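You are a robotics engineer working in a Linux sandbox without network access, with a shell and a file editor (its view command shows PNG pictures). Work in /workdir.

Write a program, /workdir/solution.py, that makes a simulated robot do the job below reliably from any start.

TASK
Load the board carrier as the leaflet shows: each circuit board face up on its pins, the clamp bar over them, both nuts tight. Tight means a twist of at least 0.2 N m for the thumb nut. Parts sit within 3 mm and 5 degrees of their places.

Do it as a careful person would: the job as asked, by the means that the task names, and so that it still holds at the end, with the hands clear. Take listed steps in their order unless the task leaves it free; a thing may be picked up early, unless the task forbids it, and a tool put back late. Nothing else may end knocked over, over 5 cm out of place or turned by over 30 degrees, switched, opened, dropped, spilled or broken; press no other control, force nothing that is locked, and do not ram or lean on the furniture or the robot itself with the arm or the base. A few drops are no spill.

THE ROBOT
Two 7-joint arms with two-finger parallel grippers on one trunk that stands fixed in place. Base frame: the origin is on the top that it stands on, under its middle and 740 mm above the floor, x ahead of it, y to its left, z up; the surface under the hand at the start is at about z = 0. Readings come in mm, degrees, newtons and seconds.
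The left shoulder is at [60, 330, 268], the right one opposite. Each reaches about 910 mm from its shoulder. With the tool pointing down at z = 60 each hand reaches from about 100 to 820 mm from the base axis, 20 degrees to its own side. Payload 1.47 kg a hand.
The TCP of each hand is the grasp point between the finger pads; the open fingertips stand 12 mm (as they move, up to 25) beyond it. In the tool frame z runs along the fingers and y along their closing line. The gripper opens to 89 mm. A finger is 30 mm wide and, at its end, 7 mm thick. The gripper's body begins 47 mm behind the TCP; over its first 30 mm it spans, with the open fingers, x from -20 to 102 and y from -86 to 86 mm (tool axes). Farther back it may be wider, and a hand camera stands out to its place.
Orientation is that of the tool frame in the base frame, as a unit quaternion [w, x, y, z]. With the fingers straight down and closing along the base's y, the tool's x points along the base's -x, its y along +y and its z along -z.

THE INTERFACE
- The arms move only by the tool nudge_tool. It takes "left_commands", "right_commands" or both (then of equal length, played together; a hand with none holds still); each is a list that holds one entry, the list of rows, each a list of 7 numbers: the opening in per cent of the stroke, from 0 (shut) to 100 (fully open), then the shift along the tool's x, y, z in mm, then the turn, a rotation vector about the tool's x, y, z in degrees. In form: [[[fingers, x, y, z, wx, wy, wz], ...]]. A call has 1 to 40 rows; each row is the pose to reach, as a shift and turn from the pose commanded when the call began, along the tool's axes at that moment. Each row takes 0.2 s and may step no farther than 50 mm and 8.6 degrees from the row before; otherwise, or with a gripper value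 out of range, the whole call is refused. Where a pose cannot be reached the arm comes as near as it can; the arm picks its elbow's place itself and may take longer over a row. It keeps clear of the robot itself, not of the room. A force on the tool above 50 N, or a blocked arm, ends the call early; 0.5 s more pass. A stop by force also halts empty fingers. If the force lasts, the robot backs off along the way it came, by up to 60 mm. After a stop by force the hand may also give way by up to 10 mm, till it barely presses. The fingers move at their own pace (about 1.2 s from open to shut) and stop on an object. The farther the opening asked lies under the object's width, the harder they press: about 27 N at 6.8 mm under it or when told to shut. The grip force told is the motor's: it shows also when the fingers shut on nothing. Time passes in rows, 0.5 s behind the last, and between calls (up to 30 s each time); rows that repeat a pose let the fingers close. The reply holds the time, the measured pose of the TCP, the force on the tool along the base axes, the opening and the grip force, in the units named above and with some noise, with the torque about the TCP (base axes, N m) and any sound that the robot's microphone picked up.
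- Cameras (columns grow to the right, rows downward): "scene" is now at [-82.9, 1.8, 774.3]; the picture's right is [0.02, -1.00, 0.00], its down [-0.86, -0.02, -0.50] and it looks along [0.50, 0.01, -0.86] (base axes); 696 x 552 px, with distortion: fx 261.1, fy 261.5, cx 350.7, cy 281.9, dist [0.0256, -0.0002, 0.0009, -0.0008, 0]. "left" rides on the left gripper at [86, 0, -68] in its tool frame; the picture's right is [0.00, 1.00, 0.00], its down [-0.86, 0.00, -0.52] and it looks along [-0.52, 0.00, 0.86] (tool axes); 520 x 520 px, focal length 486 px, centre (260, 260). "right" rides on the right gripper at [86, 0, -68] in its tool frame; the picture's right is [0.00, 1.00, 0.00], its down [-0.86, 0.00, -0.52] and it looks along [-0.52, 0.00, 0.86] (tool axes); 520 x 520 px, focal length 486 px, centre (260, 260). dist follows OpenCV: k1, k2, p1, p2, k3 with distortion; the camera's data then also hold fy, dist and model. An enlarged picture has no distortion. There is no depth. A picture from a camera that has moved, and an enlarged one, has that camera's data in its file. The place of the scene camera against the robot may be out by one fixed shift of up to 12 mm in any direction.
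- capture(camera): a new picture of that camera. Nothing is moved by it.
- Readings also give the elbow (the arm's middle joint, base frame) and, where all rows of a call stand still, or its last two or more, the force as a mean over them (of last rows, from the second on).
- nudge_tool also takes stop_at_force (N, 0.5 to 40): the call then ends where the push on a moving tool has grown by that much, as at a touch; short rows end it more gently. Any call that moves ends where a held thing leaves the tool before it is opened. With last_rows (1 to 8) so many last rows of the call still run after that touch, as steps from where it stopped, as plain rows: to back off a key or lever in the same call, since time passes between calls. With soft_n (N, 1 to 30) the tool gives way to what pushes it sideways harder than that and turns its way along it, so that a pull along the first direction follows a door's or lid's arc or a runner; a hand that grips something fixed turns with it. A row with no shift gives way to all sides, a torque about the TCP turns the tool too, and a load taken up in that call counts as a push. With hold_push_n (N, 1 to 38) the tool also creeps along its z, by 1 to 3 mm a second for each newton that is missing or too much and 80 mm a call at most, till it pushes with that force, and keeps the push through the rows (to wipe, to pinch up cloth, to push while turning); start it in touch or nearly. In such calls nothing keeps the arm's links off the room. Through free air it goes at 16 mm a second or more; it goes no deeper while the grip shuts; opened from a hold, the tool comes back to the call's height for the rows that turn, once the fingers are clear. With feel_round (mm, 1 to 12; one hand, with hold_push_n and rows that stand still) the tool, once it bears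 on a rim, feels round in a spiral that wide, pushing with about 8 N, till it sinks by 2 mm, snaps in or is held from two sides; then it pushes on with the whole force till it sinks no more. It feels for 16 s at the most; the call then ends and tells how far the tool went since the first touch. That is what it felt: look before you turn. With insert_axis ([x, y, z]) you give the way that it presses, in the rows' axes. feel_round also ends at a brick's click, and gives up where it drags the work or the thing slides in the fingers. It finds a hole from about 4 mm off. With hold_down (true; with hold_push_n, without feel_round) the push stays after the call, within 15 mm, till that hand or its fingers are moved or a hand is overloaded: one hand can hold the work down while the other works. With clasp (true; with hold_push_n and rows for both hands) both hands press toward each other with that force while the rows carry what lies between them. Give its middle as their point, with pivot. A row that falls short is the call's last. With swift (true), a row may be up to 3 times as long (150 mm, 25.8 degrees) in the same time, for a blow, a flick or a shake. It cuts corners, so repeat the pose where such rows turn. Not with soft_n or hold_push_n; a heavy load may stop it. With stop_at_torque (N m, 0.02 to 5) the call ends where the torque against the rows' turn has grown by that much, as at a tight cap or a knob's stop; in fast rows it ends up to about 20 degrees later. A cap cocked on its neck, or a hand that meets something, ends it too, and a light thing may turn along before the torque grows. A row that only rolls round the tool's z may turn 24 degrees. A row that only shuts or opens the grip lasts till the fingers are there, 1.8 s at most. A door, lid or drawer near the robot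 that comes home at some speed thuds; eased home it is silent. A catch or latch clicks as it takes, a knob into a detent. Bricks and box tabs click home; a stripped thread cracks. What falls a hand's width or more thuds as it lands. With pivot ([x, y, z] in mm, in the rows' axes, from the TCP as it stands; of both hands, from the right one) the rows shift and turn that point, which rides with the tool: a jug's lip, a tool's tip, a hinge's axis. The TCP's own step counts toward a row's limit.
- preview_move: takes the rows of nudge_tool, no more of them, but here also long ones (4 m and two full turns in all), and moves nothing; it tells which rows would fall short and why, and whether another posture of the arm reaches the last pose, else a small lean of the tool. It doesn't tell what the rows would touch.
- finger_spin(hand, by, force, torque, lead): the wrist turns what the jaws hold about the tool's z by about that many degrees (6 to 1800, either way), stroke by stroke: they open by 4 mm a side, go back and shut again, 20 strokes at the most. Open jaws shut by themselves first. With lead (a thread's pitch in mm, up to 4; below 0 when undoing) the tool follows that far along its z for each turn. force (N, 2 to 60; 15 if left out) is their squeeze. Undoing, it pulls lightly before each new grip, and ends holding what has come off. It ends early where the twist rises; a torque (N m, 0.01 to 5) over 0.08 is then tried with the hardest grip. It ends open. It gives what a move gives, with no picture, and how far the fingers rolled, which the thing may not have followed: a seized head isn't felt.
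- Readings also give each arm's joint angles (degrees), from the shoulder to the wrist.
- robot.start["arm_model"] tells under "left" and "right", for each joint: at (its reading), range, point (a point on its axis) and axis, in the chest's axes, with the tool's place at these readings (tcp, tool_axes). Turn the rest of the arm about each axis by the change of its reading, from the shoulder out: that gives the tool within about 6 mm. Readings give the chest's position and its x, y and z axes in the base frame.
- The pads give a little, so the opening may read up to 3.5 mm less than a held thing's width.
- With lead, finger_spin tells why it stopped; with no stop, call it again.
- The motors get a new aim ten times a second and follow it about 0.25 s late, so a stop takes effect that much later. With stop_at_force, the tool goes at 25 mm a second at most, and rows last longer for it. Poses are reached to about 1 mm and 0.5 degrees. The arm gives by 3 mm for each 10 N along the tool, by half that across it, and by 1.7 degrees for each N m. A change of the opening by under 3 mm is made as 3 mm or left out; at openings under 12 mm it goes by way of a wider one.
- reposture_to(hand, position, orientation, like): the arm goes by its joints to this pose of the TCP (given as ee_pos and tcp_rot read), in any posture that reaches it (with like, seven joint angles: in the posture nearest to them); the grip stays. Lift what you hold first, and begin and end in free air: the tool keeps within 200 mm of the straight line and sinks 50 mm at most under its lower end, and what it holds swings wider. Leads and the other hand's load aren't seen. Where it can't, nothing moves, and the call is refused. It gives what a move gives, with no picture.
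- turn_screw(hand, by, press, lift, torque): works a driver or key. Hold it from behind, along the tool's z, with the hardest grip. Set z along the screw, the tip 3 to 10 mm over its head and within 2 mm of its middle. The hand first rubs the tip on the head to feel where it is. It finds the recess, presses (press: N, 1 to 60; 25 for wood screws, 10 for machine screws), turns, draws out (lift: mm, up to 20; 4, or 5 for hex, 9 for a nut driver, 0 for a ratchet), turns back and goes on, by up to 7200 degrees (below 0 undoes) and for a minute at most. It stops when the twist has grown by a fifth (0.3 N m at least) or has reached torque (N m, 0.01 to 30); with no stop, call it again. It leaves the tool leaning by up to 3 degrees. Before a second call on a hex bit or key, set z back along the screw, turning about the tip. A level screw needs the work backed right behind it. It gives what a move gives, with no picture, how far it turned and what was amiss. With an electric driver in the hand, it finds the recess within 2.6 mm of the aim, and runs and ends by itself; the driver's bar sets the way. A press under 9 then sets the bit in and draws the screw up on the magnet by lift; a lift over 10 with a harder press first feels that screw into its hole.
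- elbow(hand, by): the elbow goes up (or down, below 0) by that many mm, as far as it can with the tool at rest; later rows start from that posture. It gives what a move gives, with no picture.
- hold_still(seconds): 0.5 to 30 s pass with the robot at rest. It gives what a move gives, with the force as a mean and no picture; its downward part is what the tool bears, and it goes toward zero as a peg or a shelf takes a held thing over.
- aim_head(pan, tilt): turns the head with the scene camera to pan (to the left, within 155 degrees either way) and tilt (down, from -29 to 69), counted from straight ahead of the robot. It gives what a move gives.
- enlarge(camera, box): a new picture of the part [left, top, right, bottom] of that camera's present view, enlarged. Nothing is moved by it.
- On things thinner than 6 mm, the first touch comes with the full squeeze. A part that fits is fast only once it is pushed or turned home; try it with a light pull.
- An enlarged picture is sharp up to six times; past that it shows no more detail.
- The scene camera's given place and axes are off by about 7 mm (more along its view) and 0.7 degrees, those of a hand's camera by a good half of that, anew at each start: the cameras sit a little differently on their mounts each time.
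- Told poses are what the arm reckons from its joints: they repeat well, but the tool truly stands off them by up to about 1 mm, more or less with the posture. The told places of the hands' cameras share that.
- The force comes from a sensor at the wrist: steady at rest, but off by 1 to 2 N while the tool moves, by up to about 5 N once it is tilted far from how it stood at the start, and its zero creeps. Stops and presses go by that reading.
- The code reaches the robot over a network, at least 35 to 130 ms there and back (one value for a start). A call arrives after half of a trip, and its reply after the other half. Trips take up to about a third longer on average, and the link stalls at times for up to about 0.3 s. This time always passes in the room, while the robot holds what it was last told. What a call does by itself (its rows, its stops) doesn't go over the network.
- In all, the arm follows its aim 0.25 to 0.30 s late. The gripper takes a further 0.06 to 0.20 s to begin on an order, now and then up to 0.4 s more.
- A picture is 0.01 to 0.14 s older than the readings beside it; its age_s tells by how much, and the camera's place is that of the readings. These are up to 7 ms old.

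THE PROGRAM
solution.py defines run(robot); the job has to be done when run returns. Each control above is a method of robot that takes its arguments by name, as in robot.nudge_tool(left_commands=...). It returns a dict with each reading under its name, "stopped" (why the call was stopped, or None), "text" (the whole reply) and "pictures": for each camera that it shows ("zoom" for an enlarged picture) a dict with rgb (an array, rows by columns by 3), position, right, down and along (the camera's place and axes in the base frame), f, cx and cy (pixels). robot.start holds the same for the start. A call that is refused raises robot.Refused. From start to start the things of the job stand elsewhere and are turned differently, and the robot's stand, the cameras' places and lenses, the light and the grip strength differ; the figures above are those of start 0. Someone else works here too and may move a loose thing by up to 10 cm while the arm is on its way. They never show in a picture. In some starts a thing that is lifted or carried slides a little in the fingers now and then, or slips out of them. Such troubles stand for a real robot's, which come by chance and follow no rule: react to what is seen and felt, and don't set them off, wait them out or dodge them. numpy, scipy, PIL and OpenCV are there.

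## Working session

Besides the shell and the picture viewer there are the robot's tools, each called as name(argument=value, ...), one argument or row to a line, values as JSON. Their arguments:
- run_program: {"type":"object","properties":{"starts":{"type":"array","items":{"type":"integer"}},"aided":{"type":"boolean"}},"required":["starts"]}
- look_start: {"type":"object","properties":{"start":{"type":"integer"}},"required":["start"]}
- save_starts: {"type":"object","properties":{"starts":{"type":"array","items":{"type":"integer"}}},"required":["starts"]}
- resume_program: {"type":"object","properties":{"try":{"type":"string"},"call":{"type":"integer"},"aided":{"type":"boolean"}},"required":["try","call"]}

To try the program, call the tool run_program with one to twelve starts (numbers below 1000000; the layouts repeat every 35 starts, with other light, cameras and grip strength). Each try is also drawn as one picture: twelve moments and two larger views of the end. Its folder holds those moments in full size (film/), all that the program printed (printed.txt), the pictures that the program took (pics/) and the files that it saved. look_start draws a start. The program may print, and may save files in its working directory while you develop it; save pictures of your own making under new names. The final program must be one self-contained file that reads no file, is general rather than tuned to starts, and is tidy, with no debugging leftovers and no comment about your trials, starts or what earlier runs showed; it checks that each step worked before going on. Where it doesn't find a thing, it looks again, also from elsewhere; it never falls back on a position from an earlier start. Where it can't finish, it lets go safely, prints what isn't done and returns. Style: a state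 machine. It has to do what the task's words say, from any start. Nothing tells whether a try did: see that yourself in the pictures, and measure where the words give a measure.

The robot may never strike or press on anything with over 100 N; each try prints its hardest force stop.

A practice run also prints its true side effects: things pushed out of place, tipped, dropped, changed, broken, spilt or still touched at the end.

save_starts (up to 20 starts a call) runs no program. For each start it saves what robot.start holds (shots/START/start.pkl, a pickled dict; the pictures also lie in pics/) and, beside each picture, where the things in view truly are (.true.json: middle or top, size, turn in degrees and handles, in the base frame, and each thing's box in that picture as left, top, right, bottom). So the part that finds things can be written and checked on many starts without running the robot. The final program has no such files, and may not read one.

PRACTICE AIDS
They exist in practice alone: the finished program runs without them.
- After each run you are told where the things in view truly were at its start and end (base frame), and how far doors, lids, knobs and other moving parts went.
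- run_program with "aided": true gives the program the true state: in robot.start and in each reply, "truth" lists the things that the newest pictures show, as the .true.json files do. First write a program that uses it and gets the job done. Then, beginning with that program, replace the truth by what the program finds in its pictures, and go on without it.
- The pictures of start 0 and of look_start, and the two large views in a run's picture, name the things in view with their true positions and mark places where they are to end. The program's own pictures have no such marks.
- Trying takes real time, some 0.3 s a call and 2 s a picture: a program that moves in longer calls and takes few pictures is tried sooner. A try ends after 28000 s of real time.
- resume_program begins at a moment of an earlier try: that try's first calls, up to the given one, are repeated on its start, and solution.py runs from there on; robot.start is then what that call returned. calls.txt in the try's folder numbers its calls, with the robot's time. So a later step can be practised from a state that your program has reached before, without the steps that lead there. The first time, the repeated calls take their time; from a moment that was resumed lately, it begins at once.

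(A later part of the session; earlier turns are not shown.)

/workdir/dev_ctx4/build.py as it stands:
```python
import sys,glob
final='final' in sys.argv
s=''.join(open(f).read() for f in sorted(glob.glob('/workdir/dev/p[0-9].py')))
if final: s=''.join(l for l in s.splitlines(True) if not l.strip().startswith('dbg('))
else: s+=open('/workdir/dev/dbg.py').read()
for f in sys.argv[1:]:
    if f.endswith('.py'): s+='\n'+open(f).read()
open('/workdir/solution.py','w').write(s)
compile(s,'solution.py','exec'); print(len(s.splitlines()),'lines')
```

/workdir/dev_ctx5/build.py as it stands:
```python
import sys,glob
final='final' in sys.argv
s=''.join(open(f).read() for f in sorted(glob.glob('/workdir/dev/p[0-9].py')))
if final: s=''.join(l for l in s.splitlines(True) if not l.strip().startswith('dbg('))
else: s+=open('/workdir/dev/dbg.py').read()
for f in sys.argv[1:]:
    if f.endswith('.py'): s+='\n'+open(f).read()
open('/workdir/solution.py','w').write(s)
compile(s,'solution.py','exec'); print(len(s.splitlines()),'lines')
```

```bash
cd /workdir; sed -n 400,810p dev/p4.py; cat dev/x8.py dev/dbg.py
```

```text
            _, plan, self.arm = min(looks, key=itemgetter(0))
            self.arm.set_opening(STROKE)
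            self.arm.travel(plan)
            if self.sight(self.arm.look(), spot, 150):
                self.misses = []
                return State.APPROACH
        raise Setback(f"the {self.part.name} isn't seen anywhere")

    def doubt(self, why):
        """Stop believing in the part's place."""
        self.part.seen = False
        self.misses.append((self.part.kind, self.part.place))
        return Setback(f'the {self.part.name} {why}')

    # ------------------------------------------------------------ taking

    def choose(self):
        waiting = [part for part in self.parts if not part.done] + [nut for nut in self.nuts if not nut.tight]
        if not waiting:
            return State.FINISH
        self.part = waiting[0]
        if self.part is self.bar and not self.reviewed:
            return State.REVIEW
        if self.part.done:
            self.part.note(self.seat(self.part), self.part.kind)
        return State.APPROACH if self.part.seen else State.HUNT

    def on_stud(self, pose):
        return (self.part.form == 'nut' and apart(pose, self.seat(self.part)) < 9
                and tilt_of(pose) < 10 and BAR_TOP + 12 < pose[2, 3] < STUD_TOP + 25)

    def stroke_cost(self, arm, width, posture):
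        """What it costs that a nut can't be turned far from this posture."""
        return -arm.free_roll(1, width + PLAY, posture) / 100

    def plan_delivery(self, arm, in_hand, width, goal, near):
        """The best plan for bringing the part, held thus, over a goal, and the pose it would get there."""
        choices, load = [], self.part.load(in_hand)
        for pose in self.part.alike(goal):
            plan = arm.plan(visit(pose @ inverse(in_hand), -30), width + PLAY, load, near)
            if plan:
                plan.cost += abs(plan.posture[6] - near[6]) / 200
                plan.cost += self.stroke_cost(arm, width, plan.posture) if self.on_stud(goal) else 0
                choices.append((plan, pose))
        return min(choices, key=lambda choice: choice[0].cost, default=(None, None))

    def staging_place(self):
        return raised(self.seat(self.bar), NUT_TALL)

    def grips(self):
        """For each yaw and lean of the hand the best grip on the part, and its cost; the cheapest first."""
        part, handling, ground, best = self.part, self.part.handling, self.ground(), []
        tried = [way for way, place in self.tried if apart(place, part.place) < 8]
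        for yaw, lean in product(handling.yaws, [0] if self.on_stud(part.place) else handling.leans):
            grips = [part.grip((yaw, lean, shift), ground) for shift in handling.shifts]
            best.append(min([(grip.cost + 5 * tried.count(grip.way), grip) for grip in grips], key=itemgetter(0)))
        return sorted((pair for pair in best if pair[0] < np.inf), key=itemgetter(0))

    def onward_cost(self, arm, grip, posture):
        """What it costs to go on with the part from this grip and posture."""
        part = self.part
        if part.handling.flip:
            return 0.0
        if self.on_stud(part.place):
            return self.stroke_cost(arm, grip.width, posture)
        goal = self.staging_place() if part.kind == 'nut' and grip.way[1] else self.seat(part)
        plan, _ = self.plan_delivery(arm, inverse(grip.pose), grip.width, goal, posture)
        return plan.cost if plan else np.inf

    def plan_pick(self):
        """Which arm takes the part, with what grip and by what plan. Dearer grips count only if need be."""
        part, choices, enough = self.part, [], np.inf
        for cost, grip in self.grips():
            if cost > enough:
                break
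            grasp = part.place @ grip.pose
            for arm in self.arms:
                plan = arm.plan(visit(grasp, part.handling.aside), grip.width + PLAY)
                onward = self.onward_cost(arm, grip, plan.posture) if plan else np.inf
                if onward < np.inf:
                    effort = apart(grasp, arm.base) / 300 + 0.3 * (arm is not self.arm)
                    choices.append((cost + plan.cost + onward + effort, arm, grip, plan))
                    enough = min(enough, cost + max(plan.cost - 4, 1))
        if not choices:
            raise self.doubt('seems out of reach')
        dbg('print', 'pick', [(round(float(c[0]), 1), c[1].side, c[2].way, round(float(c[2].cost), 1)) for c in sorted(choices, key=itemgetter(0))[:4]])
        return min(choices, key=itemgetter(0))[1:]

    def approach(self):
        """Go over the part and take a close look."""
        part, expected, form = self.part, self.part.place, self.part.form
        if len(self.tried) > MOST_TRIES:
            return State.FINISH
        self.arm, self.grip, plan = self.plan_pick()
        self.tried.append((self.grip.way, expected))
        self.arm.set_opening(self.grip.width + PLAY)
        self.arm.travel(plan)
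        view = self.arm.look()
        if not self.sight(view, expected, 25):
            raise self.doubt("isn't where it was")
        if not part.shape.period:
            part.place = pose_at(*part.place[:3, 3], yaw_of(expected))
        part.place = min(part.alike(part.place), key=lambda pose: abs(wrap(yaw_of(pose) - yaw_of(expected))))
        if part.form != form or max(part.off(part.place, expected)) > 12:
            return State.APPROACH
        if part.kind != 'nut' and part.off(part.place, self.seat(part))[0] < 5 and self.is_seated(view):
            return State.VERIFY
        planned, self.grip = self.grip, part.grip(self.grip.way, self.ground())
        return State.GRASP if self.grip.cost < planned.cost + 2 else State.APPROACH

    def grasp(self):
        arm, part, grip, handling = self.arm, self.part, self.grip, self.part.handling
        grasp = part.place @ grip.pose
        arm.glide(grasp @ pose_at(z=-24))
        if arm.move(grasp @ pose_at(z=2.5 * grip.grounded), 3, stop_at_force=4):
            arm.move(raised(arm.aim, -2))   # so that the tips stay down as they close
        view = arm.look()
        sighting = fit(part.shape, part.place, [view], handling.lying, 4.0)
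        dbg('fit', 'between', part.shape, sighting, view)
        if sighting.score < handling.fair or part.off(sighting.pose, part.place)[0] > 4:
            raise Setback(f'the {part.name} has been moved')
        self.in_hand = inverse(arm.pose) @ part.place
        self.in_hand[1, 3] = 0
        corners = carry(inverse(self.in_hand), [(x, 0, tip_reach(grip.width)) for x in (-15, 15)])
        dbg('print', 'bite', -corners[:, 2].min())
        if -corners[:, 2].min() < handling.least - 2:
            raise Setback(f"the fingers can't get down beside the {part.name}")
        self.squeeze()
        if self.on_stud(part.place):
            return State.WIND
        arm.load = part.load(self.in_hand)
        if arm.move(raised(arm.aim, 14), 5, stop_at_force=30 if grip.grounded else 7):
            arm.load = arm.load[:0]
            raise Setback(f"the {part.name} doesn't come free")
        arm.glide(arm.aim @ pose_at(z=12 - LOOK_HEIGHT), 12)
        if handling.flip:
            return State.TURN_OVER
        return State.STAGE if part.kind == 'nut' and tilt_of(self.in_hand) > 3 else State.CARRY

    def is_gripped(self):
        return abs(self.arm.opening - self.grip.width) < 4

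    def squeeze(self):
        self.free_twist = self.arm.reading('ft_torque')[2]
        self.arm.set_opening(self.grip.width - PLAY)
        if not self.is_gripped():
            raise Setback(f"the {self.part.name} isn't between the fingers")

    def let_go(self):
        self.arm.set_opening(self.grip.width + PLAY)
        self.arm.load = self.arm.load[:0]
        self.arm.glide(self.arm.aim @ pose_at(z=-LOOK_HEIGHT))

    # ------------------------------------------------------------ fitting

    def bring(self, goal):
        """Carry the part over a goal. Gives the pose that it is to get there."""
        plan, pose = self.plan_delivery(self.arm, self.in_hand, self.grip.width, goal, self.arm.posture)
        if plan is None:
            raise Setback(f"the {self.part.name} can't be brought to its place")
        self.arm.travel(plan)
        return pose

    def lower(self, goal, entry):
        """Lower the held part to a goal till it touches. Gives how far over the goal it stays."""
        target = goal @ inverse(self.in_hand)
        self.arm.glide(raised(target, entry + 4))
        self.arm.move(raised(target, -2.5), 1.5, stop_at_force=5)
        if not self.is_gripped():
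            raise Setback(f'the {self.part.name} has slipped out')
        height = (self.arm.pose @ self.in_hand)[2, 3] - goal[2, 3]
        dbg('print', 'height', height)
        return height

    def measure_hold(self, view):
        """See how the part now sits in the fingers."""
        part, held = self.part, None
        unusual = self.grip.grounded or self.grip.endwise
        for slide, reach in product([0] if part.kind == 'bar' else [0, 5, -5, 10, -10], (1.8, 4.0, 9.0)):
            start = self.arm.pose @ pose_at(x=slide) @ self.in_hand
            sighting = fit(part.shape, start, [view], ANYHOW if unusual else part.handling.gripped, reach)
            if held is None or sighting.score > held.score + 0.04:
                held = sighting
        dbg('fit', 'held', part.shape, held, view)
        dbg('print', 'slid', as_step(inverse(self.arm.pose @ self.in_hand) @ held.pose))
        if held.score < part.handling.fair or not self.is_gripped():
            raise Setback(f"the {part.name} isn't seen in the hand")
        self.in_hand = inverse(self.arm.pose) @ held.pose
        view.hide(carry(held.pose, part.shape.corners(2)))

    def measure_carrier(self, view):
        sighting = fit(self.carrier_shape(), self.carrier, [view], RESTING, 6.0)
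        dbg('fit', 'carrier', self.carrier_shape(), sighting, view)
        if sighting.score < 0.55:
            raise Setback("the carrier isn't where it was")
        self.carrier = level(sighting.pose, sighting.pose[2, 3])

    def carry(self):
        self.bring(self.seat(self.part))
        return State.INSERT

    def insert(self):
        arm, part = self.arm, self.part
        view = arm.look()
        self.measure_hold(view)
        self.measure_carrier(view)
        if part.kind == 'nut' and (tilt_of(self.in_hand) > 4 or abs(self.in_hand[0, 3]) > 2):
            return State.STAGE
        heading = yaw_of(arm.pose @ self.in_hand)
        seat = min(part.alike(self.seat(part)), key=lambda pose: abs(wrap(yaw_of(pose) - heading)))
        height = self.lower(seat, part.handling.entry)
        if part.kind == 'nut':
            if not 1.5 < height < part.handling.entry + 2.5:
                raise Setback(f"the {part.name} doesn't find its stud")
            arm.move(raised(arm.aim, -0.8))
            part.place, arm.load = raised(seat, height), arm.load[:0]
            return State.WIND
        # Held by its ends, a board stops with a finger on its pad, and slides down its pins by itself.
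        enough = part.handling.entry + 2 if self.grip.endwise else SEATED
        if height > enough:
            self.measure_hold(arm.look())
            height = (arm.pose @ self.in_hand)[2, 3] - seat[2, 3]
        for x, y, yaw in FEELS:
            if height > enough:
                height = self.lower(seat @ pose_at(x, y, 0, yaw), height - 2)
        if height > enough:
            raise Setback(f"the {part.name} doesn't go down")
        self.let_go()
        part.place = seat
        return State.VERIFY

    def set_down(self, goal):
        pose = self.bring(goal)
        self.lower(pose, 8)
        self.let_go()
        self.part.place = pose

    def stage(self):
        """Set a nut that is held askew down on the bar, to take it again upright."""
        self.set_down(self.staging_place())
        return State.APPROACH

    def clear_spots(self):
        """The places on the bench where there is room for the part, the nearest first."""
        ground, radius, (_, _, right, left) = self.ground(), max(self.part.shape.size) / 2 + 25, self.bench()
        spots = [pose_at(x, y) for x in range(200, 640, 40) for y in np.arange(right + 120, left - 80, 40)]
        return sorted((spot for spot in spots if ground.depth(grid(around(spot, radius), 2.0, 8).reshape(-1, 3))
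                       < 0 < self.rig.room.clearance(np.r_[spot[:3, 3], radius + 30][None])),
                      key=lambda spot: apart(spot, self.arm.aim))

    def turn_over(self):
        """Tip a part that lies the wrong way over a clear spot, by leaning the hand far back, and let it go."""
        arm, part, choices = self.arm, self.part, []
        leaning = FINGERS_DOWN @ turned([0, min(MOST_LEAN, part.handling.flip + self.grip.way[1]), 0])
        low = min(carry(leaning @ self.in_hand, part.shape.corners())[:, 2].min(), -20)
        for spot, aside in product(self.clear_spots()[:40], (0, 30, -30)):
            x, y = spot[:2, 3] - arm.base[:2, 3]
            for gap in (-2, 6, 14, 22, 30):
                pose = raised(spot, gap - low) @ pose_at(yaw=np.degrees(np.arctan2(-y, -x)) + aside) @ leaning
                plan = arm.plan([raised(pose, LOOK_HEIGHT), pose], STROKE, arm.load)
                if plan:
                    choices.append((plan.cost + gap + apart(pose, arm.aim) / 150, plan, pose))
                    break
        if not choices:
            raise Setback(f'there is no room to turn the {part.name} over')
        _, plan, pose = min(choices, key=itemgetter(0))
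        dbg('print', 'turn over', len(choices), plan.cost, pose[:3, 3], low)
        arm.travel(plan)
        arm.glide(raised(pose, 16))
        arm.move(pose, 2, stop_at_force=4)
        part.place, part.seen = level(arm.pose @ self.in_hand, HANDLING[part.kind].tops[0]), False
        arm.set_opening(self.grip.width + 2 * PLAY)
        arm.load = arm.load[:0]
        arm.rise(SAFE_HEIGHT)
        return State.HUNT

    def is_seated(self, view):
        part = self.part
        sighting = fit(part.shape, part.place, [view], part.handling.lying, 6.0)
        if sighting.score > part.handling.fair:
            view = view.without([carry(sighting.pose, part.shape.corners(2))])
        self.measure_carrier(view)
        distance, angle = part.off(sighting.pose, self.seat(part))
        dbg('fit', 'placed', part.shape, sighting, view)
        dbg('print', 'placed', distance, angle, sighting.pose[2, 3] - self.seat(part)[2, 3])
        return (sighting.score > part.handling.fair and angle < 3.5
                and distance < {'nut': 3.5, 'bar': 6.0}.get(part.kind, 2.5))

    def verify(self):
        if not self.is_seated(self.arm.look()):
            self.part.tight = False
            raise Setback(f"the {self.part.name} isn't in its seat")
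        self.part.done, self.setbacks, self.misses, self.tried = True, 0, [], []
        return State.CHOOSE

    # ------------------------------------------------------------ the nuts

    def regrip(self):
        """Open, roll back as far as there is room, and take the nut again."""
        arm, opening = self.arm, self.grip.width + PLAY
        arm.set_opening(opening)
        back = arm.free_roll(-1, opening, arm.posture)
        if back < 10 or arm.roll(-back)[1]:
            raise Setback(f'there is no room to turn the {self.part.name}')
        self.squeeze()

    def screw(self, limit, target):
        """Turn the nut on, by `limit` degrees at most, till its twist reaches the target.

        Strokes are long while it runs free and short once it bears. Fingers that ride up over its lobes
        under a firm twist have given all that they can. Gives the angle, and whether the nut got there.
        """
        arm, gone, bearing_till = self.arm, 0.0, 25.0 * self.part.done
        twists, narrowest = [], arm.opening
        while gone < limit - 1:
            room = min(arm.free_roll(1, self.grip.width + PLAY, arm.posture), limit - gone)
            if room < min(15, limit - gone):
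                self.regrip()
                narrowest = arm.opening
                continue
            if gone < bearing_till:
                angle, stopped = arm.roll(min(room, 6), PITCH)
            else:
                angle, stopped = arm.roll(room, PITCH, stop_at_torque=SNUG)
            if not self.is_gripped():
                raise Setback(f'the {self.part.name} has left the fingers')
            gone += max(angle, 1)
            twists.append(arm.reading('ft_torque')[2] - self.free_twist)
            narrowest = min(narrowest, arm.opening)
            if twists[-1] >= target or (arm.opening > narrowest + 1 and np.sum(np.array(twists[-5:]) > FIRM) > 1):
                return gone, True
            if stopped or twists[-1] > SNUG / 2:
                bearing_till = gone + 25
        return gone, False

    def wind(self):
        """Start the first nut, run the second one down, then tighten the two in turn."""
        nut, other = self.part, self.nuts[self.part is self.nuts[0]]
        turns_left = (nut.place[2, 3] - self.seat(nut)[2, 3]) / PITCH
        if not other.done:
            # A nut that is run down alone levers the bar off the other stud.
            self.screw(360 * min(4.5, turns_left - 1.5), SNUG)
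        else:
            gone, home = self.screw(360 * (turns_left + 3), TIGHT if nut.done else SNUG)
            dbg('print', 'wound', gone, home)
            if not home:
                raise Setback(f"the {nut.name} doesn't get tight")
            nut.tight, other.tight = nut.done, other.tight and gone < 75
        nut.place = self.arm.pose @ self.in_hand
        self.let_go()
        return State.VERIFY

    # ------------------------------------------------------------ when something goes wrong

    def is_carrying(self):
        return self.arm is not None and len(self.arm.load) > 0 and self.is_gripped()

    def withdraw(self):
        """Take the hand up, open unless it still carries the part."""
        arm = self.arm
        if not self.is_carrying():
            if len(arm.load):
                self.part.place = level(arm.pose @ self.in_hand, self.part.handling.tops[0])
                self.part.seen = False
                arm.load = arm.load[:0]
            if self.grip and arm.opening < self.grip.width + PLAY - 2:
                arm.set_opening(self.grip.width + PLAY)
        arm.rise(SAFE_HEIGHT)

    def recover(self):
        if self.arm:
            self.withdraw()
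        if self.is_carrying() and self.setbacks % 2:
            return State.TURN_OVER if self.part.handling.flip else State.CARRY
        if self.is_carrying():
            return State.PUT_BACK
        return State.APPROACH if self.part and self.part.seen and self.setbacks % 3 else State.SURVEY

    def put_back(self):
        """Set the part down where it was taken or where it first lay, else on a clear spot."""
        arm, part = self.arm, self.part
        spots = [level(spot, part.shape.size[2]) @ pose_at(yaw=yaw_of(arm.aim @ self.in_hand))
                 for spot in self.clear_spots()]
        goals = [place for place in (part.place, part.home) if tilt_of(place) < 3] + spots
        self.set_down(next((goal for goal in goals if self.plan_delivery(
            arm, self.in_hand, self.grip.width, goal, arm.posture)[0]), part.home))
        self.reviewed = False
        return State.SURVEY

    def finish(self):
        """Set down what is still held, take the hands away and tell what isn't done."""
        steps = [self.withdraw] if self.arm else []
        steps += [self.put_back] if self.is_carrying() else []
        for step in steps + [arm.park for arm in self.arms]:
            try:
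                step()
            except Setback as setback:
                print(f'finish: {setback}')
        undone = [f"the {part.name} isn't in place" for part in self.parts if not part.done]
        undone += [f"the {nut.name} isn't tight" for nut in self.nuts if nut.done and not nut.tight]
        print('Not done: ' + '; '.join(undone) if undone else 'The carrier is loaded.')


def run(robot):
    Job(robot).run()
# practice: drop parts on their way, see how they land and whether they are taken up again
DROPS = {'board': 1, 'nut': 2, 'bar': 1}
BOARDS = 4
class Practice(Job):
    def truth(self, tag):
        r = self.rig.call('capture', camera='scene')
        t = r.get('truth') or []
        if isinstance(t, dict): t = t.get('scene', t); t = t.get('things', t) if isinstance(t, dict) else t
        for x in t:
            if self.part.kind in x['name']: _p('   TRUTH', tag, x['name'], x['centre'], x.get('yaw'), x.get('tilt'), x['foot_top_z'])
    def carry(self):
        part, arm, rng = self.part, self.arm, _rng[0]
        kind = part.kind if part.kind in ('nut', 'bar') else 'board'
        if _dropped.get(part.name, 0) >= DROPS[kind]:
            if kind == 'board': return Job.carry(self)
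            _p('RECOVERED', part.name)
            self.set_down(part.home); _gone.add(part.name); self.setbacks = 0; self.tried = []; self.misses = []
            return State.CHOOSE
        if _dropped.get(part.name): _p('RECOVERED', part.name)
        _dropped[part.name] = _dropped.get(part.name, 0) + 1
        goal = self.seat(part) if kind == 'board' or _dropped[part.name] == 1 else part.home
        way = goal[:3, 3] - arm.aim[:3, 3]; way[2] = 0
        t = rng.uniform(0.05, 0.95); n = np.linalg.norm(way) + 1e-6
        try:
            arm.glide(pose_at(*(way * t)) @ raised(arm.aim, rng.uniform(10, 40)), 30)
        except Setback as e: _p(e)
        d = arm.aim[:3, :3].T @ (way / n * rng.uniform(10, 30))
        arm.fingers = min(100, (self.grip.width + 8) / .89)
        arm.nudge([[*(d * k), 0, 0, 0] for k in (1, 2, 3)]); arm.aim = arm.pose
        _p('DROPPED', part.name, arm.pose[:3, 3], 't', t)
        _flag[0] = True; self.setbacks = 0; self.tried = []
        raise Setback('dropped')
    def is_carrying(self):
        return not _flag[0] and Job.is_carrying(self)
    def locate(self):
        if _flag[0]:
            _flag[0] = False
            try: self.truth('')
            except Exception as e: _p('no truth', repr(e))
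        return Job.locate(self)
    def recover(self):
        state = Job.recover(self)
        if (self.setbacks >= 6 or len(self.tried) > 10) and not self.is_carrying():
            _p('GIVE UP', self.part.name); _gone.add(self.part.name); self.setbacks = 0; self.tried = []; self.misses = []
            return State.SURVEY
        return state
    def choose(self):
        waiting = [p for p in _order if not p.done and p.name not in _gone]
        if not waiting: return State.FINISH
        self.part = waiting[0]
        return State.APPROACH if self.part.seen else State.HUNT
    def verify(self):
        state = Job.verify(self); _p('RECOVERED', self.part.name); return state
_rng, _dropped, _gone, _flag, _order = [], {}, set(), [False], []
def run(robot):
    _rng.append(np.random.default_rng(int(abs(robot.start['left_ee_pos'][0]) * 1000)))
    job = Practice(robot)
    _order.extend([job.boards[i] for i in _rng[0].permutation(8)[:BOARDS]] + job.nuts + [job.bar])
    job.run()


# dev only
import pickle as _pickle
_n, _cands = [0], []
np.set_printoptions(precision=2, suppress=True, linewidth=200)
_log = open('log.txt', 'w')
def _p(*a):
    print(*a, file=_log, flush=True)
_print = print
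def print(*a, **k):
    if not k:
        _print(*a, file=_log, flush=True)
    _print(*a, **k)
def dbg(what, *a):
    if what == 'print':
        _p('  ', *a)
    elif what == 'state':
        _p('STATE', a[0].name, a[1].part.name if a[1].part else '', 't=%.0f' % a[1].rig.readings['clock'], 'call', getattr(a[1].rig, '_calls', 0))
        if not hasattr(a[1].rig, '_calls'):
            rig = a[1].rig; rig._calls = 0; old = rig.call
            def call(control, **k):
                r = old(control, **k); rig._calls += 1
                if (r.get('stopped') and 'changed by as much' not in r['stopped']) or 'sound' in r.get('text', '').lower() or 'heard' in r.get('text', '').lower():
                    _p('   TEXT', control, [l for l in r['text'].split('\n') if not l.startswith(('left_', 'right_', 'chest', 'head', 'clock', 'left joints', 'right joints'))])
                return r
            rig.call = call
        try:
            j = a[1]
            _pickle.dump({k: v for k, v in j.__dict__.items() if k not in ('rig', 'scene', 'arm', 'arms', 'boards', 'bar', 'nuts')} | dict(grip=j.grip and dict(j.grip.__dict__),
                readings={k: v for k, v in j.rig.readings.items() if k not in ('pictures', 'truth')}, state=a[0].name, arm=j.arm and j.arm.side, room=j.rig.room.__dict__,
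                arms={s: {k: v for k, v in m.__dict__.items() if k not in ("rig", "chain")} for s, m in j.rig.arms.items()},
                model={s: m.chain.__dict__ for s, m in j.rig.arms.items()},
                parts=[dict(p.__dict__) for p in j.parts], part=j.part and [p is j.part for p in j.parts].index(True)),
                open('job%03d.pkl' % j.rig._calls, 'wb'))
        except Exception as e:
            _p('no dump', e)
    elif what == 'go':
        arm, q, pose, r = a
        _p('   go', arm.side, pose[:3, 3].round(), 'q', q.round(), 'dq', np.abs(arm.posture - q).max().round(1), 'err', as_step(inverse(pose) @ arm.pose), r['stopped'] or '')
    elif what == 'move':
        arm, t, r = a
        _p('   move', t[:3, 3].round(1), 'err', np.r_[arm.pose[:3, 3] - t[:3, 3], as_step(inverse(t) @ arm.pose)[3:]], 'F', arm.reading('ft_force'), 'T', arm.reading('ft_torque'), 'o', arm.opening, (r['stopped'] or '')[:70], '' if r['stopped'] or np.linalg.norm(arm.pose[:3, 3] - t[:3, 3]) < 4 else [l for l in r['text'].split('\n') if not l.startswith(('left_', 'right_', 'chest', 'head', 'clock', 'left joints', 'right joints'))])
    elif what == 'roll':
        arm, ang, r = a
        _p('   roll %.0f' % ang, arm.pose[:3, 3], 'tilt %.2f' % tilt_of(arm.pose), 'o', arm.opening, arm.reading('grip_force'), 'F', arm.reading('ft_force'), 'T', arm.reading('ft_torque'), 'q', arm.posture.round(), (r['stopped'] or '')[:120])
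    elif what == 'grip':
        arm, o, r = a
        _p('   grip', o, '->', arm.opening, arm.reading('grip_force'), 'F', arm.reading('ft_force'), r['stopped'] or '')
    elif what == 'view':
        _n[0] += 1
        v = a[1]; v.name = 'v%03d_%s' % (_n[0], a[0])
        _pickle.dump(dict(picture=v.picture, camera=v.camera, clear=np.packbits(v.clear)), open(v.name + '.pkl', 'wb'))
    elif what == 'candidate':
        _cands.append(a)
    elif what == 'sightings':
        _p('   cands', a[0].name, [(f.replace(' ', '_'), *np.round(s.pose[:3, 3]).astype(int).tolist(), round(tilt_of(s.pose)), round(float(s.score), 2), round(float(m), 2)) for f, s, m in sorted((x for x in _cands if x[1].seen > 0.45), key=lambda x: HANDLING[x[0]].handicap - x[2])[:4]]); _cands.clear()
    elif what == 'fit':
        name, shape, s, v = a
        if s is None: return
        _p('   fit', name, v.name, s.pose[:3, 3], 'yaw %.2f tilt %.2f score %.2f seen %.2f' % (yaw_of(s.pose), tilt_of(s.pose), s.score, s.seen))
        im = np.asarray(v.picture['rgb']).copy(); im[v.clear == 0] = im[v.clear == 0] // 2 + np.array([0, 30, 60], np.uint8)
        im = cv2.resize(im, None, fx=1.5, fy=1.5)
        pts, _, off, found = v.match(shape, s.pose, 0.7)
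        for p, o, f in zip(v.project(pts), off, found):
            cv2.circle(im, tuple(int(x) for x in ((p + 0.5) * 1.5 - 0.5) * 8), 10, (0, 255, 0) if f and abs(o) < 1.5 else (0, 120, 255), -1, cv2.LINE_AA, 3)
        cv2.imwrite('%s_%s.jpg' % (v.name, name), im[..., ::-1])
_view_init = View.__init__
def _init(self, picture, *a, **k):
    _view_init(self, picture, *a, **k); self.picture = picture; self.name = 'v'
View.__init__ = _init
```

```bash
cd /workdir; cp -r dev dev_ctx7; python dev/build.py dev/x8.py; python -c "import ast;ast.parse(open('solution.py').read())"; cat dev/sum.sh dev/lg.sh
```

```text
1885 lines
#!/bin/bash
# short digest of a run's log
for R in "$@"; do echo "=== $R $(grep -c . $R/log.txt) lines"; 
grep -v "^   \(roll\|grip\|move\|go\|fit\|slid\|review\|pick\|placed\|found\|height\|mount\|scene\|room\)\|^STATE" $R/log.txt | cut -c1-170 | sed 's/  */ /g'
echo -n "heights: "; grep "^   height" $R/log.txt | awk '{printf "%.1f ",$2}'; echo
echo -n "min scores: "; grep "^   fit" $R/log.txt | sed 's/.*fit \([a-z]*\) .*score \([0-9.]*\).*/\1 \2/' | awk '{if(!($1 in m)||$2<m[$1])m[$1]=$2} END{for(k in m)printf "%s %s, ",k,m[k]}'; echo
done
#!/bin/bash
# lg.sh RUN FROM TO : the log without the routine lines
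sed -n "${2:-1},${3:-100000}p" runs/$1/log.txt | grep -v "^   \(roll\|go\|found\|mount\|scene\|room\|review\)" | sed 's/  */ /g' | cut -c1-${W:-200}
```

run_program(
  starts=[3,12,19,23],
  aided=true,
)

```text
start 3: the program ran to its end; ended at 1430 s after 793 calls; force stops 0; side effects: none; picture: runs/029_start3/film.png
truly, at the start (base frame, mm): board carrier middle [273.0, -31.0, 20.0], turned -97.0 degrees; narrow circuit board middle [459.0, 322.0, 16.0], turned -84.0 degrees; large circuit board middle [203.0, -283.0, 16.0], turned -105.0 degrees; small circuit board middle [364.0, 312.0, 16.0], turned -84.0 degrees; square circuit board middle [468.0, 239.0, 16.0], turned -84.0 degrees; square circuit board middle [295.0, -308.0, 16.0], turned 75.0 degrees; narrow circuit board middle [181.0, -364.0, 16.0], turned 75.0 degrees; large circuit board middle [373.0, 228.0, 16.0], turned 96.0 degrees; small circuit board middle [273.0, -389.0, 16.0], turned 75.0 degrees; clamp bar middle [461.0, -122.0, 6.0], turned -94.0 degrees; thumb nut middle [513.0, 81.0, 9.0], turned -126.0 degrees; thumb nut middle [527.0, -342.0, 9.0], turned 161.0 degrees; board rest middle [238.0, -336.0, 8.0], turned -105.0 degrees; board rest middle [416.0, 275.0, 8.0], turned -84.0 degrees; leaflet middle [669.0, -37.0, 133.0], turned -90.0 degrees
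truly, at the end (base frame, mm): board carrier middle [273.0, -31.0, 20.0], turned -97.0 degrees; narrow circuit board middle [331.0, 72.0, 22.0], turned -97.0 degrees; large circuit board middle [203.0, -283.0, 16.0], turned -105.0 degrees; small circuit board middle [302.0, -65.0, 22.0], turned -97.0 degrees; square circuit board middle [468.0, 239.0, 16.0], turned -84.0 degrees; square circuit board middle [295.0, -308.0, 16.0], turned 75.0 degrees; narrow circuit board middle [234.0, 6.0, 22.0], turned 83.0 degrees; large circuit board middle [373.0, 228.0, 16.0], turned 96.0 degrees; small circuit board middle [228.0, -135.0, 22.0], turned 83.0 degrees; clamp bar middle [338.0, -59.0, 33.0], turned -92.0 degrees; thumb nut middle [515.0, 80.0, 9.0], turned -125.0 degrees; thumb nut middle [527.0, -343.0, 9.0], turned -110.0 degrees
carry: dropped
carry: dropped
grasp: the left hand fell short: None
carry: dropped
approach: the narrow board on pad 6 seems out of reach
carry: dropped
carry: dropped
carry: dropped
carry: dropped
carry: dropped
turn_over: the right arm has no clear way
turn_over: the right arm has no clear way
turn_over: the right arm has no clear way
carry: dropped
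hunt: the clamp bar isn't seen anywhere
hunt: the clamp bar isn't seen anywhere
Not done: the large board on pad 2 isn't in place; the square board on pad 4 isn't in place; the square board on pad 5 isn't in place; the large board on pad 7 isn't in place; the clamp bar isn't in place; the first nut isn't in place; the second nut isn't in place

start 12: the program ran to its end; ended at 1494 s after 813 calls; force stops 0; side effects: none; picture: runs/029_start12/film.png
truly, at the start (base frame, mm): board carrier middle [349.0, 30.0, 20.0], turned -91.0 degrees; narrow circuit board middle [416.0, 370.0, 16.0], turned -104.0 degrees; large circuit board middle [344.0, -227.0, 16.0], turned -122.0 degrees; small circuit board middle [322.0, 393.0, 16.0], turned -104.0 degrees; square circuit board middle [396.0, 288.0, 16.0], turned -104.0 degrees; square circuit board middle [426.0, -277.0, 16.0], turned 58.0 degrees; narrow circuit board middle [300.0, -298.0, 16.0], turned 58.0 degrees; large circuit board middle [302.0, 311.0, 16.0], turned 76.0 degrees; small circuit board middle [382.0, -348.0, 16.0], turned 58.0 degrees; clamp bar middle [476.0, 25.0, 6.0], turned -90.0 degrees; thumb nut middle [514.0, 269.0, 9.0], turned 112.0 degrees; thumb nut middle [524.0, -54.0, 9.0], turned -39.0 degrees; board rest middle [359.0, 341.0, 8.0], turned -104.0 degrees; leaflet middle [655.0, 25.0, 133.0], turned -90.0 degrees; board rest middle [363.0, -287.0, 8.0], turned -122.0 degrees
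truly, at the end (base frame, mm): board carrier middle [349.0, 30.0, 20.0], turned -91.0 degrees; narrow circuit board middle [395.0, 138.0, 22.0], turned -91.0 degrees; large circuit board middle [393.0, 68.0, 22.0], turned -91.0 degrees; small circuit board middle [381.0, -1.0, 22.0], turned -91.0 degrees; square circuit board middle [398.0, 295.0, 16.0], turned -105.0 degrees; square circuit board middle [424.0, -275.0, 16.0], turned 59.0 degrees; narrow circuit board middle [299.0, -297.0, 16.0], turned 59.0 degrees; large circuit board middle [304.0, -8.0, 22.0], turned 89.0 degrees; small circuit board middle [381.0, -347.0, 16.0], turned 59.0 degrees; clamp bar middle [482.0, 25.0, 6.0], turned -88.0 degrees; thumb nut middle [457.0, -75.0, 12.0], turned 63.0 degrees
carry: dropped
carry: dropped
grasp: the left hand fell short: stopped in row 6 (left hand): the held thing left the tool; the commanded pose is now the measured one
carry: dropped
carry: dropped
carry: dropped
carry: dropped
hunt: the first nut isn't seen anywhere
hunt: the first nut isn't seen anywhere
approach: the first nut seems out of reach
approach: the first nut seems out of reach
hunt: the first nut isn't seen anywhere
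carry: dropped
hunt: the second nut isn't seen anywhere
Not done: the square board on pad 4 isn't in place; the square board on pad 5 isn't in place; the narrow board on pad 6 isn't in place; the small board on pad 8 isn't in place; the clamp bar isn't in place; the first nut isn't in place; the second nut isn't in place

start 19: the program ran to its end; ended at 1317 s after 708 calls; force stops 0; side effects: none; picture: runs/029_start19/film.png
truly, at the start (base frame, mm): board carrier middle [285.0, 17.0, 20.0], turned -83.0 degrees; narrow circuit board middle [321.0, 338.0, 16.0], turned -87.0 degrees; large circuit board middle [275.0, -217.0, 16.0], turned -88.0 degrees; small circuit board middle [225.0, 333.0, 16.0], turned -87.0 degrees; square circuit board middle [326.0, 255.0, 16.0], turned -87.0 degrees; square circuit board middle [371.0, -213.0, 16.0], turned 92.0 degrees; narrow circuit board middle [278.0, -301.0, 16.0], turned 92.0 degrees; large circuit board middle [230.0, 249.0, 16.0], turned 93.0 degrees; small circuit board middle [374.0, -297.0, 16.0], turned 92.0 degrees; clamp bar middle [444.0, 47.0, 6.0], turned -89.0 degrees; thumb nut middle [468.0, 365.0, 9.0], turned 3.0 degrees; thumb nut middle [277.0, -390.0, 9.0], turned 22.0 degrees; board rest middle [275.0, 294.0, 8.0], turned -87.0 degrees; board rest middle [325.0, -257.0, 8.0], turned -88.0 degrees; leaflet middle [607.0, -11.0, 133.0], turned -94.0 degrees
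truly, at the end (base frame, mm): board carrier middle [285.0, 17.0, 20.0], turned -83.0 degrees; narrow circuit board middle [321.0, 338.0, 16.0], turned -87.0 degrees; large circuit board middle [275.0, -219.0, 16.0], turned -88.0 degrees; small circuit board middle [321.0, -9.0, 22.0], turned -83.0 degrees; square circuit board middle [326.0, 255.0, 16.0], turned -87.0 degrees; square circuit board middle [240.0, 113.0, 22.0], turned 98.0 degrees; narrow circuit board middle [238.0, 43.0, 22.0], turned 97.0 degrees; large circuit board middle [230.0, 249.0, 16.0], turned 93.0 degrees; small circuit board middle [266.0, -95.0, 22.0], turned 97.0 degrees; clamp bar middle [444.0, 47.0, 6.0], turned -89.0 degrees; thumb nut middle [474.0, 432.0, 12.0], turned -13.0 degrees; thumb nut middle [238.0, -407.0, 9.0], turned -52.0 degrees
carry: dropped
grasp: the small board on pad 8 has been moved
grasp: the small board on pad 8 has been moved
grasp: the small board on pad 8 has been moved
turn_over: the right arm has no clear way
turn_over: the right arm has no clear way
carry: dropped
carry: dropped
turn_over: the right arm finds no way
carry: dropped
carry: dropped
carry: dropped
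approach: the first nut isn't where it was
approach: the first nut isn't where it was
grasp: the first nut has been moved
grasp: the first nut isn't between the fingers
approach: the first nut isn't where it was
carry: dropped
approach: the second nut isn't where it was
grasp: the second nut has been moved
grasp: the second nut has been moved
carry: dropped
turn_over: the right arm has no clear way
Not done: the narrow board on pad 1 isn't in place; the large board on pad 2 isn't in place; the square board on pad 4 isn't in place; the large board on pad 7 isn't in place; the clamp bar isn't in place; the first nut isn't in place; the second nut isn't in place

start 23: the program ran to its end; ended at 1388 s after 775 calls; force stops 0; side effects: none; picture: runs/029_start23/film.png
truly, at the start (base frame, mm): board carrier middle [302.0, 113.0, 20.0], turned -95.0 degrees; narrow circuit board middle [326.0, 456.0, 16.0], turned -77.0 degrees; large circuit board middle [214.0, -137.0, 16.0], turned -108.0 degrees; square circuit board middle [345.0, 374.0, 16.0], turned -77.0 degrees; square circuit board middle [305.0, -166.0, 16.0], turned 72.0 degrees; narrow circuit board middle [188.0, -217.0, 16.0], turned 72.0 degrees; large circuit board middle [252.0, 352.0, 16.0], turned 103.0 degrees; small circuit board middle [279.0, -246.0, 16.0], turned 72.0 degrees; clamp bar middle [462.0, 274.0, 6.0], turned -86.0 degrees; thumb nut middle [519.0, 325.0, 9.0], turned -102.0 degrees; thumb nut middle [448.0, 45.0, 9.0], turned -175.0 degrees; leaflet middle [621.0, 72.0, 133.0], turned -87.0 degrees; board rest middle [289.0, 404.0, 8.0], turned -77.0 degrees; board rest middle [247.0, -192.0, 8.0], turned -108.0 degrees
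truly, at the end (base frame, mm): board carrier middle [302.0, 113.0, 20.0], turned -95.0 degrees; narrow circuit board middle [355.0, 217.0, 22.0], turned -94.0 degrees; large circuit board middle [349.0, 148.0, 22.0], turned -95.0 degrees; small circuit board middle [232.0, 434.0, 16.0], turned -77.0 degrees; square circuit board middle [345.0, 374.0, 16.0], turned -77.0 degrees; square circuit board middle [278.0, 216.0, 22.0], turned 85.0 degrees; narrow circuit board middle [188.0, -216.0, 16.0], turned 72.0 degrees; large circuit board middle [255.0, 77.0, 22.0], turned 85.0 degrees; small circuit board middle [280.0, -246.0, 16.0], turned 72.0 degrees; clamp bar middle [438.0, 215.0, 14.0], turned -92.0 degrees; thumb nut middle [733.0, 365.0, 9.0], turned 169.0 degrees; thumb nut middle [449.0, 38.0, 9.0], turned -112.0 degrees
carry: dropped
carry: dropped
carry: dropped
carry: dropped
carry: dropped
carry: dropped
hunt: the first nut isn't seen anywhere
approach: the first nut seems out of reach
approach: the left arm has no clear way
approach: the left arm has no clear way
approach: the left arm has no clear way
carry: dropped
approach: the second nut isn't where it was
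carry: dropped
grasp: the second nut has been moved
grasp: the second nut has been moved
carry: dropped
hunt: the clamp bar isn't seen anywhere
hunt: the clamp bar isn't seen anywhere
Not done: the small board on pad 3 isn't in place; the square board on pad 4 isn't in place; the narrow board on pad 6 isn't in place; the small board on pad 8 isn't in place; the clamp bar isn't in place; the first nut isn't in place; the second nut isn't in place
```

```bash
cd /workdir; for s in 3 12 19 23; do echo "=== $s"; grep -n "DROPPED\|RECOVERED\|GIVE UP\|TRUTH\|^[a-z_]*: " runs/029_start$s/log.txt | cut -c1-150; done
```

```text
=== 3
51:DROPPED small board on pad 8 [ 271.7 -315.3  113.7] t 0.09631727865116071
52:carry: dropped
58:   TRUTH  small circuit board [364.0, 312.0, 16.0] -84.0 0 [15.0, 17.0]
59:   TRUTH  small circuit board [279.0, -364.0, 11.0] 81.0 21 [4.0, 18.0]
101:RECOVERED small board on pad 8
121:DROPPED small board on pad 3 [335.8 142.6 130.5] t 0.3539134119789457
122:carry: dropped
128:   TRUTH  small circuit board [343.0, 171.0, 3.0] -83.0 8 [0.0, 6.0]
129:   TRUTH  small circuit board [228.0, -135.0, 22.0] 83.0 0 [21.0, 23.0]
171:RECOVERED small board on pad 3
182:grasp: the left hand fell short: None
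202:DROPPED narrow board on pad 6 [228.8 -41.8 131. ] t 0.7398684748438303
203:carry: dropped
209:   TRUTH  narrow circuit board [459.0, 322.0, 16.0] -84.0 0 [15.0, 17.0]
210:   TRUTH  narrow circuit board [216.0, -67.0, 26.0] 73.0 15 [21.0, 31.0]
214:approach: the narrow board on pad 6 seems out of reach
258:RECOVERED narrow board on pad 6
278:DROPPED narrow board on pad 1 [299.   14.6 108.5] t 0.9420076717091853
279:carry: dropped
286:   TRUTH  narrow circuit board [321.0, 40.0, 17.0] 86.0 160 [10.0, 23.0]
287:   TRUTH  narrow circuit board [234.0, 6.0, 22.0] 83.0 0 [21.0, 23.0]
362:RECOVERED narrow board on pad 1
381:DROPPED first nut [426.9  93.7 121.9] t 0.15104699198787985
382:carry: dropped
388:   TRUTH  thumb nut [541.0, 111.0, 9.0] -110.0 0 [0.0, 18.0]
389:   TRUTH  thumb nut [527.0, -342.0, 9.0] 161.0 0 [0.0, 18.0]
408:RECOVERED first nut
411:DROPPED first nut [492.9  56.  126.2] t 0.601568850420217
412:carry: dropped
418:   TRUTH  thumb nut [520.0, 87.0, 9.0] -125.0 0 [0.0, 18.0]
419:   TRUTH  thumb nut [527.0, -342.0, 9.0] 161.0 0 [0.0, 18.0]
438:RECOVERED first nut
465:DROPPED second nut [ 422.5 -278.4  109.1] t 0.11890295295437427
466:carry: dropped
472:   TRUTH  thumb nut [515.0, 80.0, 9.0] -125.0 0 [0.0, 18.0]
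473:   TRUTH  thumb nut [486.0, -323.0, 9.0] 167.0 0 [0.0, 18.0]
492:RECOVERED second nut
494:DROPPED second nut [ 594.9 -374.9  118.5] t 0.7417464434973067
495:carry: dropped
501:   TRUTH  thumb nut [515.0, 80.0, 9.0] -125.0 0 [0.0, 18.0]
502:   TRUTH  thumb nut [358.0, -457.0, 9.0] 81.0 180 [0.0, 18.0]
548:turn_over: the right arm has no clear way
589:turn_over: the right arm has no clear way
594:turn_over: the right arm has no clear way
844:RECOVERED second nut
870:DROPPED clamp bar [266.  -27.8 128.7] t 0.6500030800401702
871:carry: dropped
877:   TRUTH  clamp bar [338.0, -59.0, 33.0] -92.0 90 [9.0, 57.0]
982:hunt: the clamp bar isn't seen anywhere
1088:hunt: the clamp bar isn't seen anywhere
=== 12
51:DROPPED large board on pad 2 [ 353.2 -168.9  106.2] t 0.07405741711242793
52:carry: dropped
59:   TRUTH  large circuit board [349.0, -197.0, 12.0] -122.0 25 [1.0, 23.0]
60:   TRUTH  large circuit board [302.0, 311.0, 16.0] 76.0 0 [15.0, 17.0]
100:RECOVERED large board on pad 2
119:DROPPED large board on pad 7 [303.6 -37.  105.5] t 0.8843437105445466
120:carry: dropped
127:   TRUTH  large circuit board [393.0, 68.0, 22.0] -91.0 0 [21.0, 23.0]
128:   TRUTH  large circuit board [309.0, 26.0, 22.0] 89.0 26 [10.0, 33.0]
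153:grasp: the left hand fell short: stopped in row 6 (left hand): the held thing left the tool; the commanded pose is now the measured one
200:RECOVERED large board on pad 7
220:DROPPED small board on pad 3 [366.6  93.9 121.2] t 0.5999271978602604
221:carry: dropped
227:   TRUTH  small circuit board [332.0, 206.0, 7.0] -150.0 13 [0.0, 15.0]
228:   TRUTH  small circuit board [381.0, -347.0, 16.0] 59.0 0 [15.0, 17.0]
274:RECOVERED small board on pad 3
293:DROPPED narrow board on pad 1 [406.  265.3 113.2] t 0.19965096254143494
294:carry: dropped
300:   TRUTH  narrow circuit board [410.0, 306.0, 17.0] -103.0 0 [17.0, 18.0]
301:   TRUTH  narrow circuit board [299.0, -297.0, 16.0] 59.0 0 [15.0, 17.0]
335:RECOVERED narrow board on pad 1
355:DROPPED first nut [446.1 229.7 124.6] t 0.24201825101030677
356:carry: dropped
362:   TRUTH  thumb nut [457.0, 233.0, 13.0] 128.0 90 [-5.0, 30.0]
363:   TRUTH  thumb nut [524.0, -54.0, 9.0] -39.0 0 [0.0, 18.0]
459:RECOVERED first nut
461:DROPPED first nut [497.4 237.5 110.3] t 0.46524195727908946
462:carry: dropped
468:   TRUTH  thumb nut [669.0, 218.0, 16.0] 111.0 90 [-2.0, 33.0]
469:   TRUTH  thumb nut [524.0, -54.0, 9.0] -39.0 0 [0.0, 18.0]
565:hunt: the first nut isn't seen anywhere
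667:hunt: the first nut isn't seen anywhere
752:approach: the first nut seems out of reach
775:approach: the first nut seems out of reach
872:hunt: the first nut isn't seen anywhere
874:GIVE UP first nut
899:DROPPED second nut [427.7 -87.4 125.3] t 0.357873224343862
900:carry: dropped
906:   TRUTH  thumb nut [457.0, -75.0, 12.0] 63.0 58 [-8.0, 32.0]
1009:hunt: the second nut isn't seen anywhere
=== 19
51:DROPPED small board on pad 8 [242.7 -51.3 108. ] t 0.850211457251194
52:carry: dropped
59:   TRUTH  small circuit board [225.0, 333.0, 16.0] -87.0 0 [15.0, 17.0]
60:   TRUTH  small circuit board [274.0, -168.0, 8.0] -28.0 173 [4.0, 13.0]
80:grasp: the small board on pad 8 has been moved
94:grasp: the small board on pad 8 has been moved
122:grasp: the small board on pad 8 has been moved
143:turn_over: the right arm has no clear way
148:turn_over: the right arm has no clear way
234:RECOVERED small board on pad 8
253:DROPPED square board on pad 5 [ 332.4 -118.   114.8] t 0.11919363691973091
254:carry: dropped
260:   TRUTH  square circuit board [326.0, 255.0, 16.0] -87.0 0 [15.0, 17.0]
261:   TRUTH  square circuit board [349.0, -159.0, 8.0] 98.0 7 [4.0, 12.0]
302:RECOVERED square board on pad 5
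323:DROPPED narrow board on pad 6 [236.1  54.1 115.6] t 0.7779215644906354
324:carry: dropped
330:   TRUTH  narrow circuit board [321.0, 338.0, 16.0] -87.0 0 [15.0, 17.0]
331:   TRUTH  narrow circuit board [242.0, 15.0, 17.0] -83.0 160 [10.0, 23.0]
382:turn_over: the right arm finds no way
486:RECOVERED narrow board on pad 6
505:DROPPED small board on pad 3 [317.2   7.7 129.6] t 0.7463801832457527
506:carry: dropped
512:   TRUTH  small circuit board [314.0, 17.0, 17.0] -83.0 20 [10.0, 23.0]
513:   TRUTH  small circuit board [266.0, -95.0, 22.0] 97.0 0 [21.0, 23.0]
554:RECOVERED small board on pad 3
574:DROPPED first nut [368.7 264.6 107.8] t 0.3450593708291353
575:carry: dropped
582:   TRUTH  thumb nut [530.0, 367.0, 9.0] -128.0 180 [0.0, 18.0]
583:   TRUTH  thumb nut [277.0, -390.0, 9.0] 22.0 0 [0.0, 18.0]
648:RECOVERED first nut
650:DROPPED first nut [439.2 356.  104. ] t 0.5385172027723937
651:carry: dropped
658:   TRUTH  thumb nut [470.0, 431.0, 12.0] -31.0 58 [-8.0, 32.0]
659:   TRUTH  thumb nut [277.0, -390.0, 9.0] 22.0 0 [0.0, 18.0]
674:approach: the first nut isn't where it was
721:approach: the first nut isn't where it was
767:grasp: the first nut has been moved
783:grasp: the first nut isn't between the fingers
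795:approach: the first nut isn't where it was
798:GIVE UP first nut
854:DROPPED second nut [ 309.2 -170.9  126.3] t 0.699842906939927
855:carry: dropped
861:   TRUTH  thumb nut [474.0, 432.0, 12.0] -13.0 58 [-8.0, 32.0]
862:   TRUTH  thumb nut [273.0, -99.0, 35.0] 93.0 90 [17.0, 53.0]
878:approach: the second nut isn't where it was
905:grasp: the second nut has been moved
932:grasp: the second nut has been moved
983:RECOVERED second nut
986:DROPPED second nut [ 271.9 -383.4  107.5] t 0.4794501190048424
987:carry: dropped
994:   TRUTH  thumb nut [474.0, 432.0, 12.0] -13.0 58 [-8.0, 32.0]
995:   TRUTH  thumb nut [238.0, -407.0, 9.0] -48.0 180 [0.0, 18.0]
1022:turn_over: the right arm has no clear way
=== 23
55:DROPPED large board on pad 7 [255.  118.  132.7] t 0.6207841750045555
56:carry: dropped
62:   TRUTH  large circuit board [214.0, -137.0, 16.0] -108.0 0 [15.0, 17.0]
63:   TRUTH  large circuit board [248.0, 173.0, 21.0] 83.0 17 [10.0, 33.0]
104:RECOVERED large board on pad 7
124:DROPPED large board on pad 2 [256.1 -48.2 107. ] t 0.15247969780953463
125:carry: dropped
132:   TRUTH  large circuit board [238.0, -83.0, 3.0] -110.0 5 [0.0, 7.0]
133:   TRUTH  large circuit board [255.0, 77.0, 22.0] 85.0 0 [21.0, 23.0]
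177:RECOVERED large board on pad 2
198:DROPPED square board on pad 5 [296.1 -28.  108.4] t 0.12727508869792065
199:carry: dropped
206:   TRUTH  square circuit board [345.0, 374.0, 16.0] -77.0 0 [15.0, 17.0]
207:   TRUTH  square circuit board [301.0, -93.0, 1.0] 71.0 0 [0.0, 2.0]
249:RECOVERED square board on pad 5
269:DROPPED narrow board on pad 1 [348.5 277.1 125.5] t 0.4846916888067158
270:carry: dropped
276:   TRUTH  narrow circuit board [341.0, 328.0, 5.0] -78.0 13 [0.0, 9.0]
277:   TRUTH  narrow circuit board [188.0, -216.0, 16.0] 72.0 0 [15.0, 17.0]
318:RECOVERED narrow board on pad 1
337:DROPPED first nut [448.  301.5 112.6] t 0.20680294772594077
338:carry: dropped
344:   TRUTH  thumb nut [418.0, 284.0, 13.0] -29.0 90 [-5.0, 30.0]
345:   TRUTH  thumb nut [448.0, 45.0, 9.0] -175.0 0 [0.0, 18.0]
416:RECOVERED first nut
419:DROPPED first nut [509.4 279.1 123.4] t 0.8284244016088427
420:carry: dropped
426:   TRUTH  thumb nut [733.0, 365.0, 9.0] 169.0 0 [0.0, 18.0]
427:   TRUTH  thumb nut [448.0, 45.0, 9.0] -175.0 0 [0.0, 18.0]
520:hunt: the first nut isn't seen anywhere
573:approach: the first nut seems out of reach
610:approach: the left arm has no clear way
615:approach: the left arm has no clear way
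620:approach: the left arm has no clear way
622:GIVE UP first nut
646:DROPPED second nut [314.5 -21.1 116.1] t 0.4683355307248328
647:carry: dropped
653:   TRUTH  thumb nut [733.0, 365.0, 9.0] 169.0 0 [0.0, 18.0]
654:   TRUTH  thumb nut [379.0, -2.0, 23.0] -100.0 90 [5.0, 40.0]
669:approach: the second nut isn't where it was
735:RECOVERED second nut
738:DROPPED second nut [448.7  39.7 126.3] t 0.37991108204473273
739:carry: dropped
745:   TRUTH  thumb nut [733.0, 365.0, 9.0] 169.0 0 [0.0, 18.0]
746:   TRUTH  thumb nut [340.0, -123.0, 11.0] -109.0 14 [-1.0, 23.0]
760:grasp: the second nut has been moved
774:grasp: the second nut has been moved
799:RECOVERED second nut
826:DROPPED clamp bar [344.9 154.9 118.4] t 0.35106576547628515
827:carry: dropped
833:   TRUTH  clamp bar [438.0, 215.0, 14.0] -92.0 90 [0.0, 28.0]
928:hunt: the clamp bar isn't seen anywhere
1024:hunt: the clamp bar isn't seen anywhere
```

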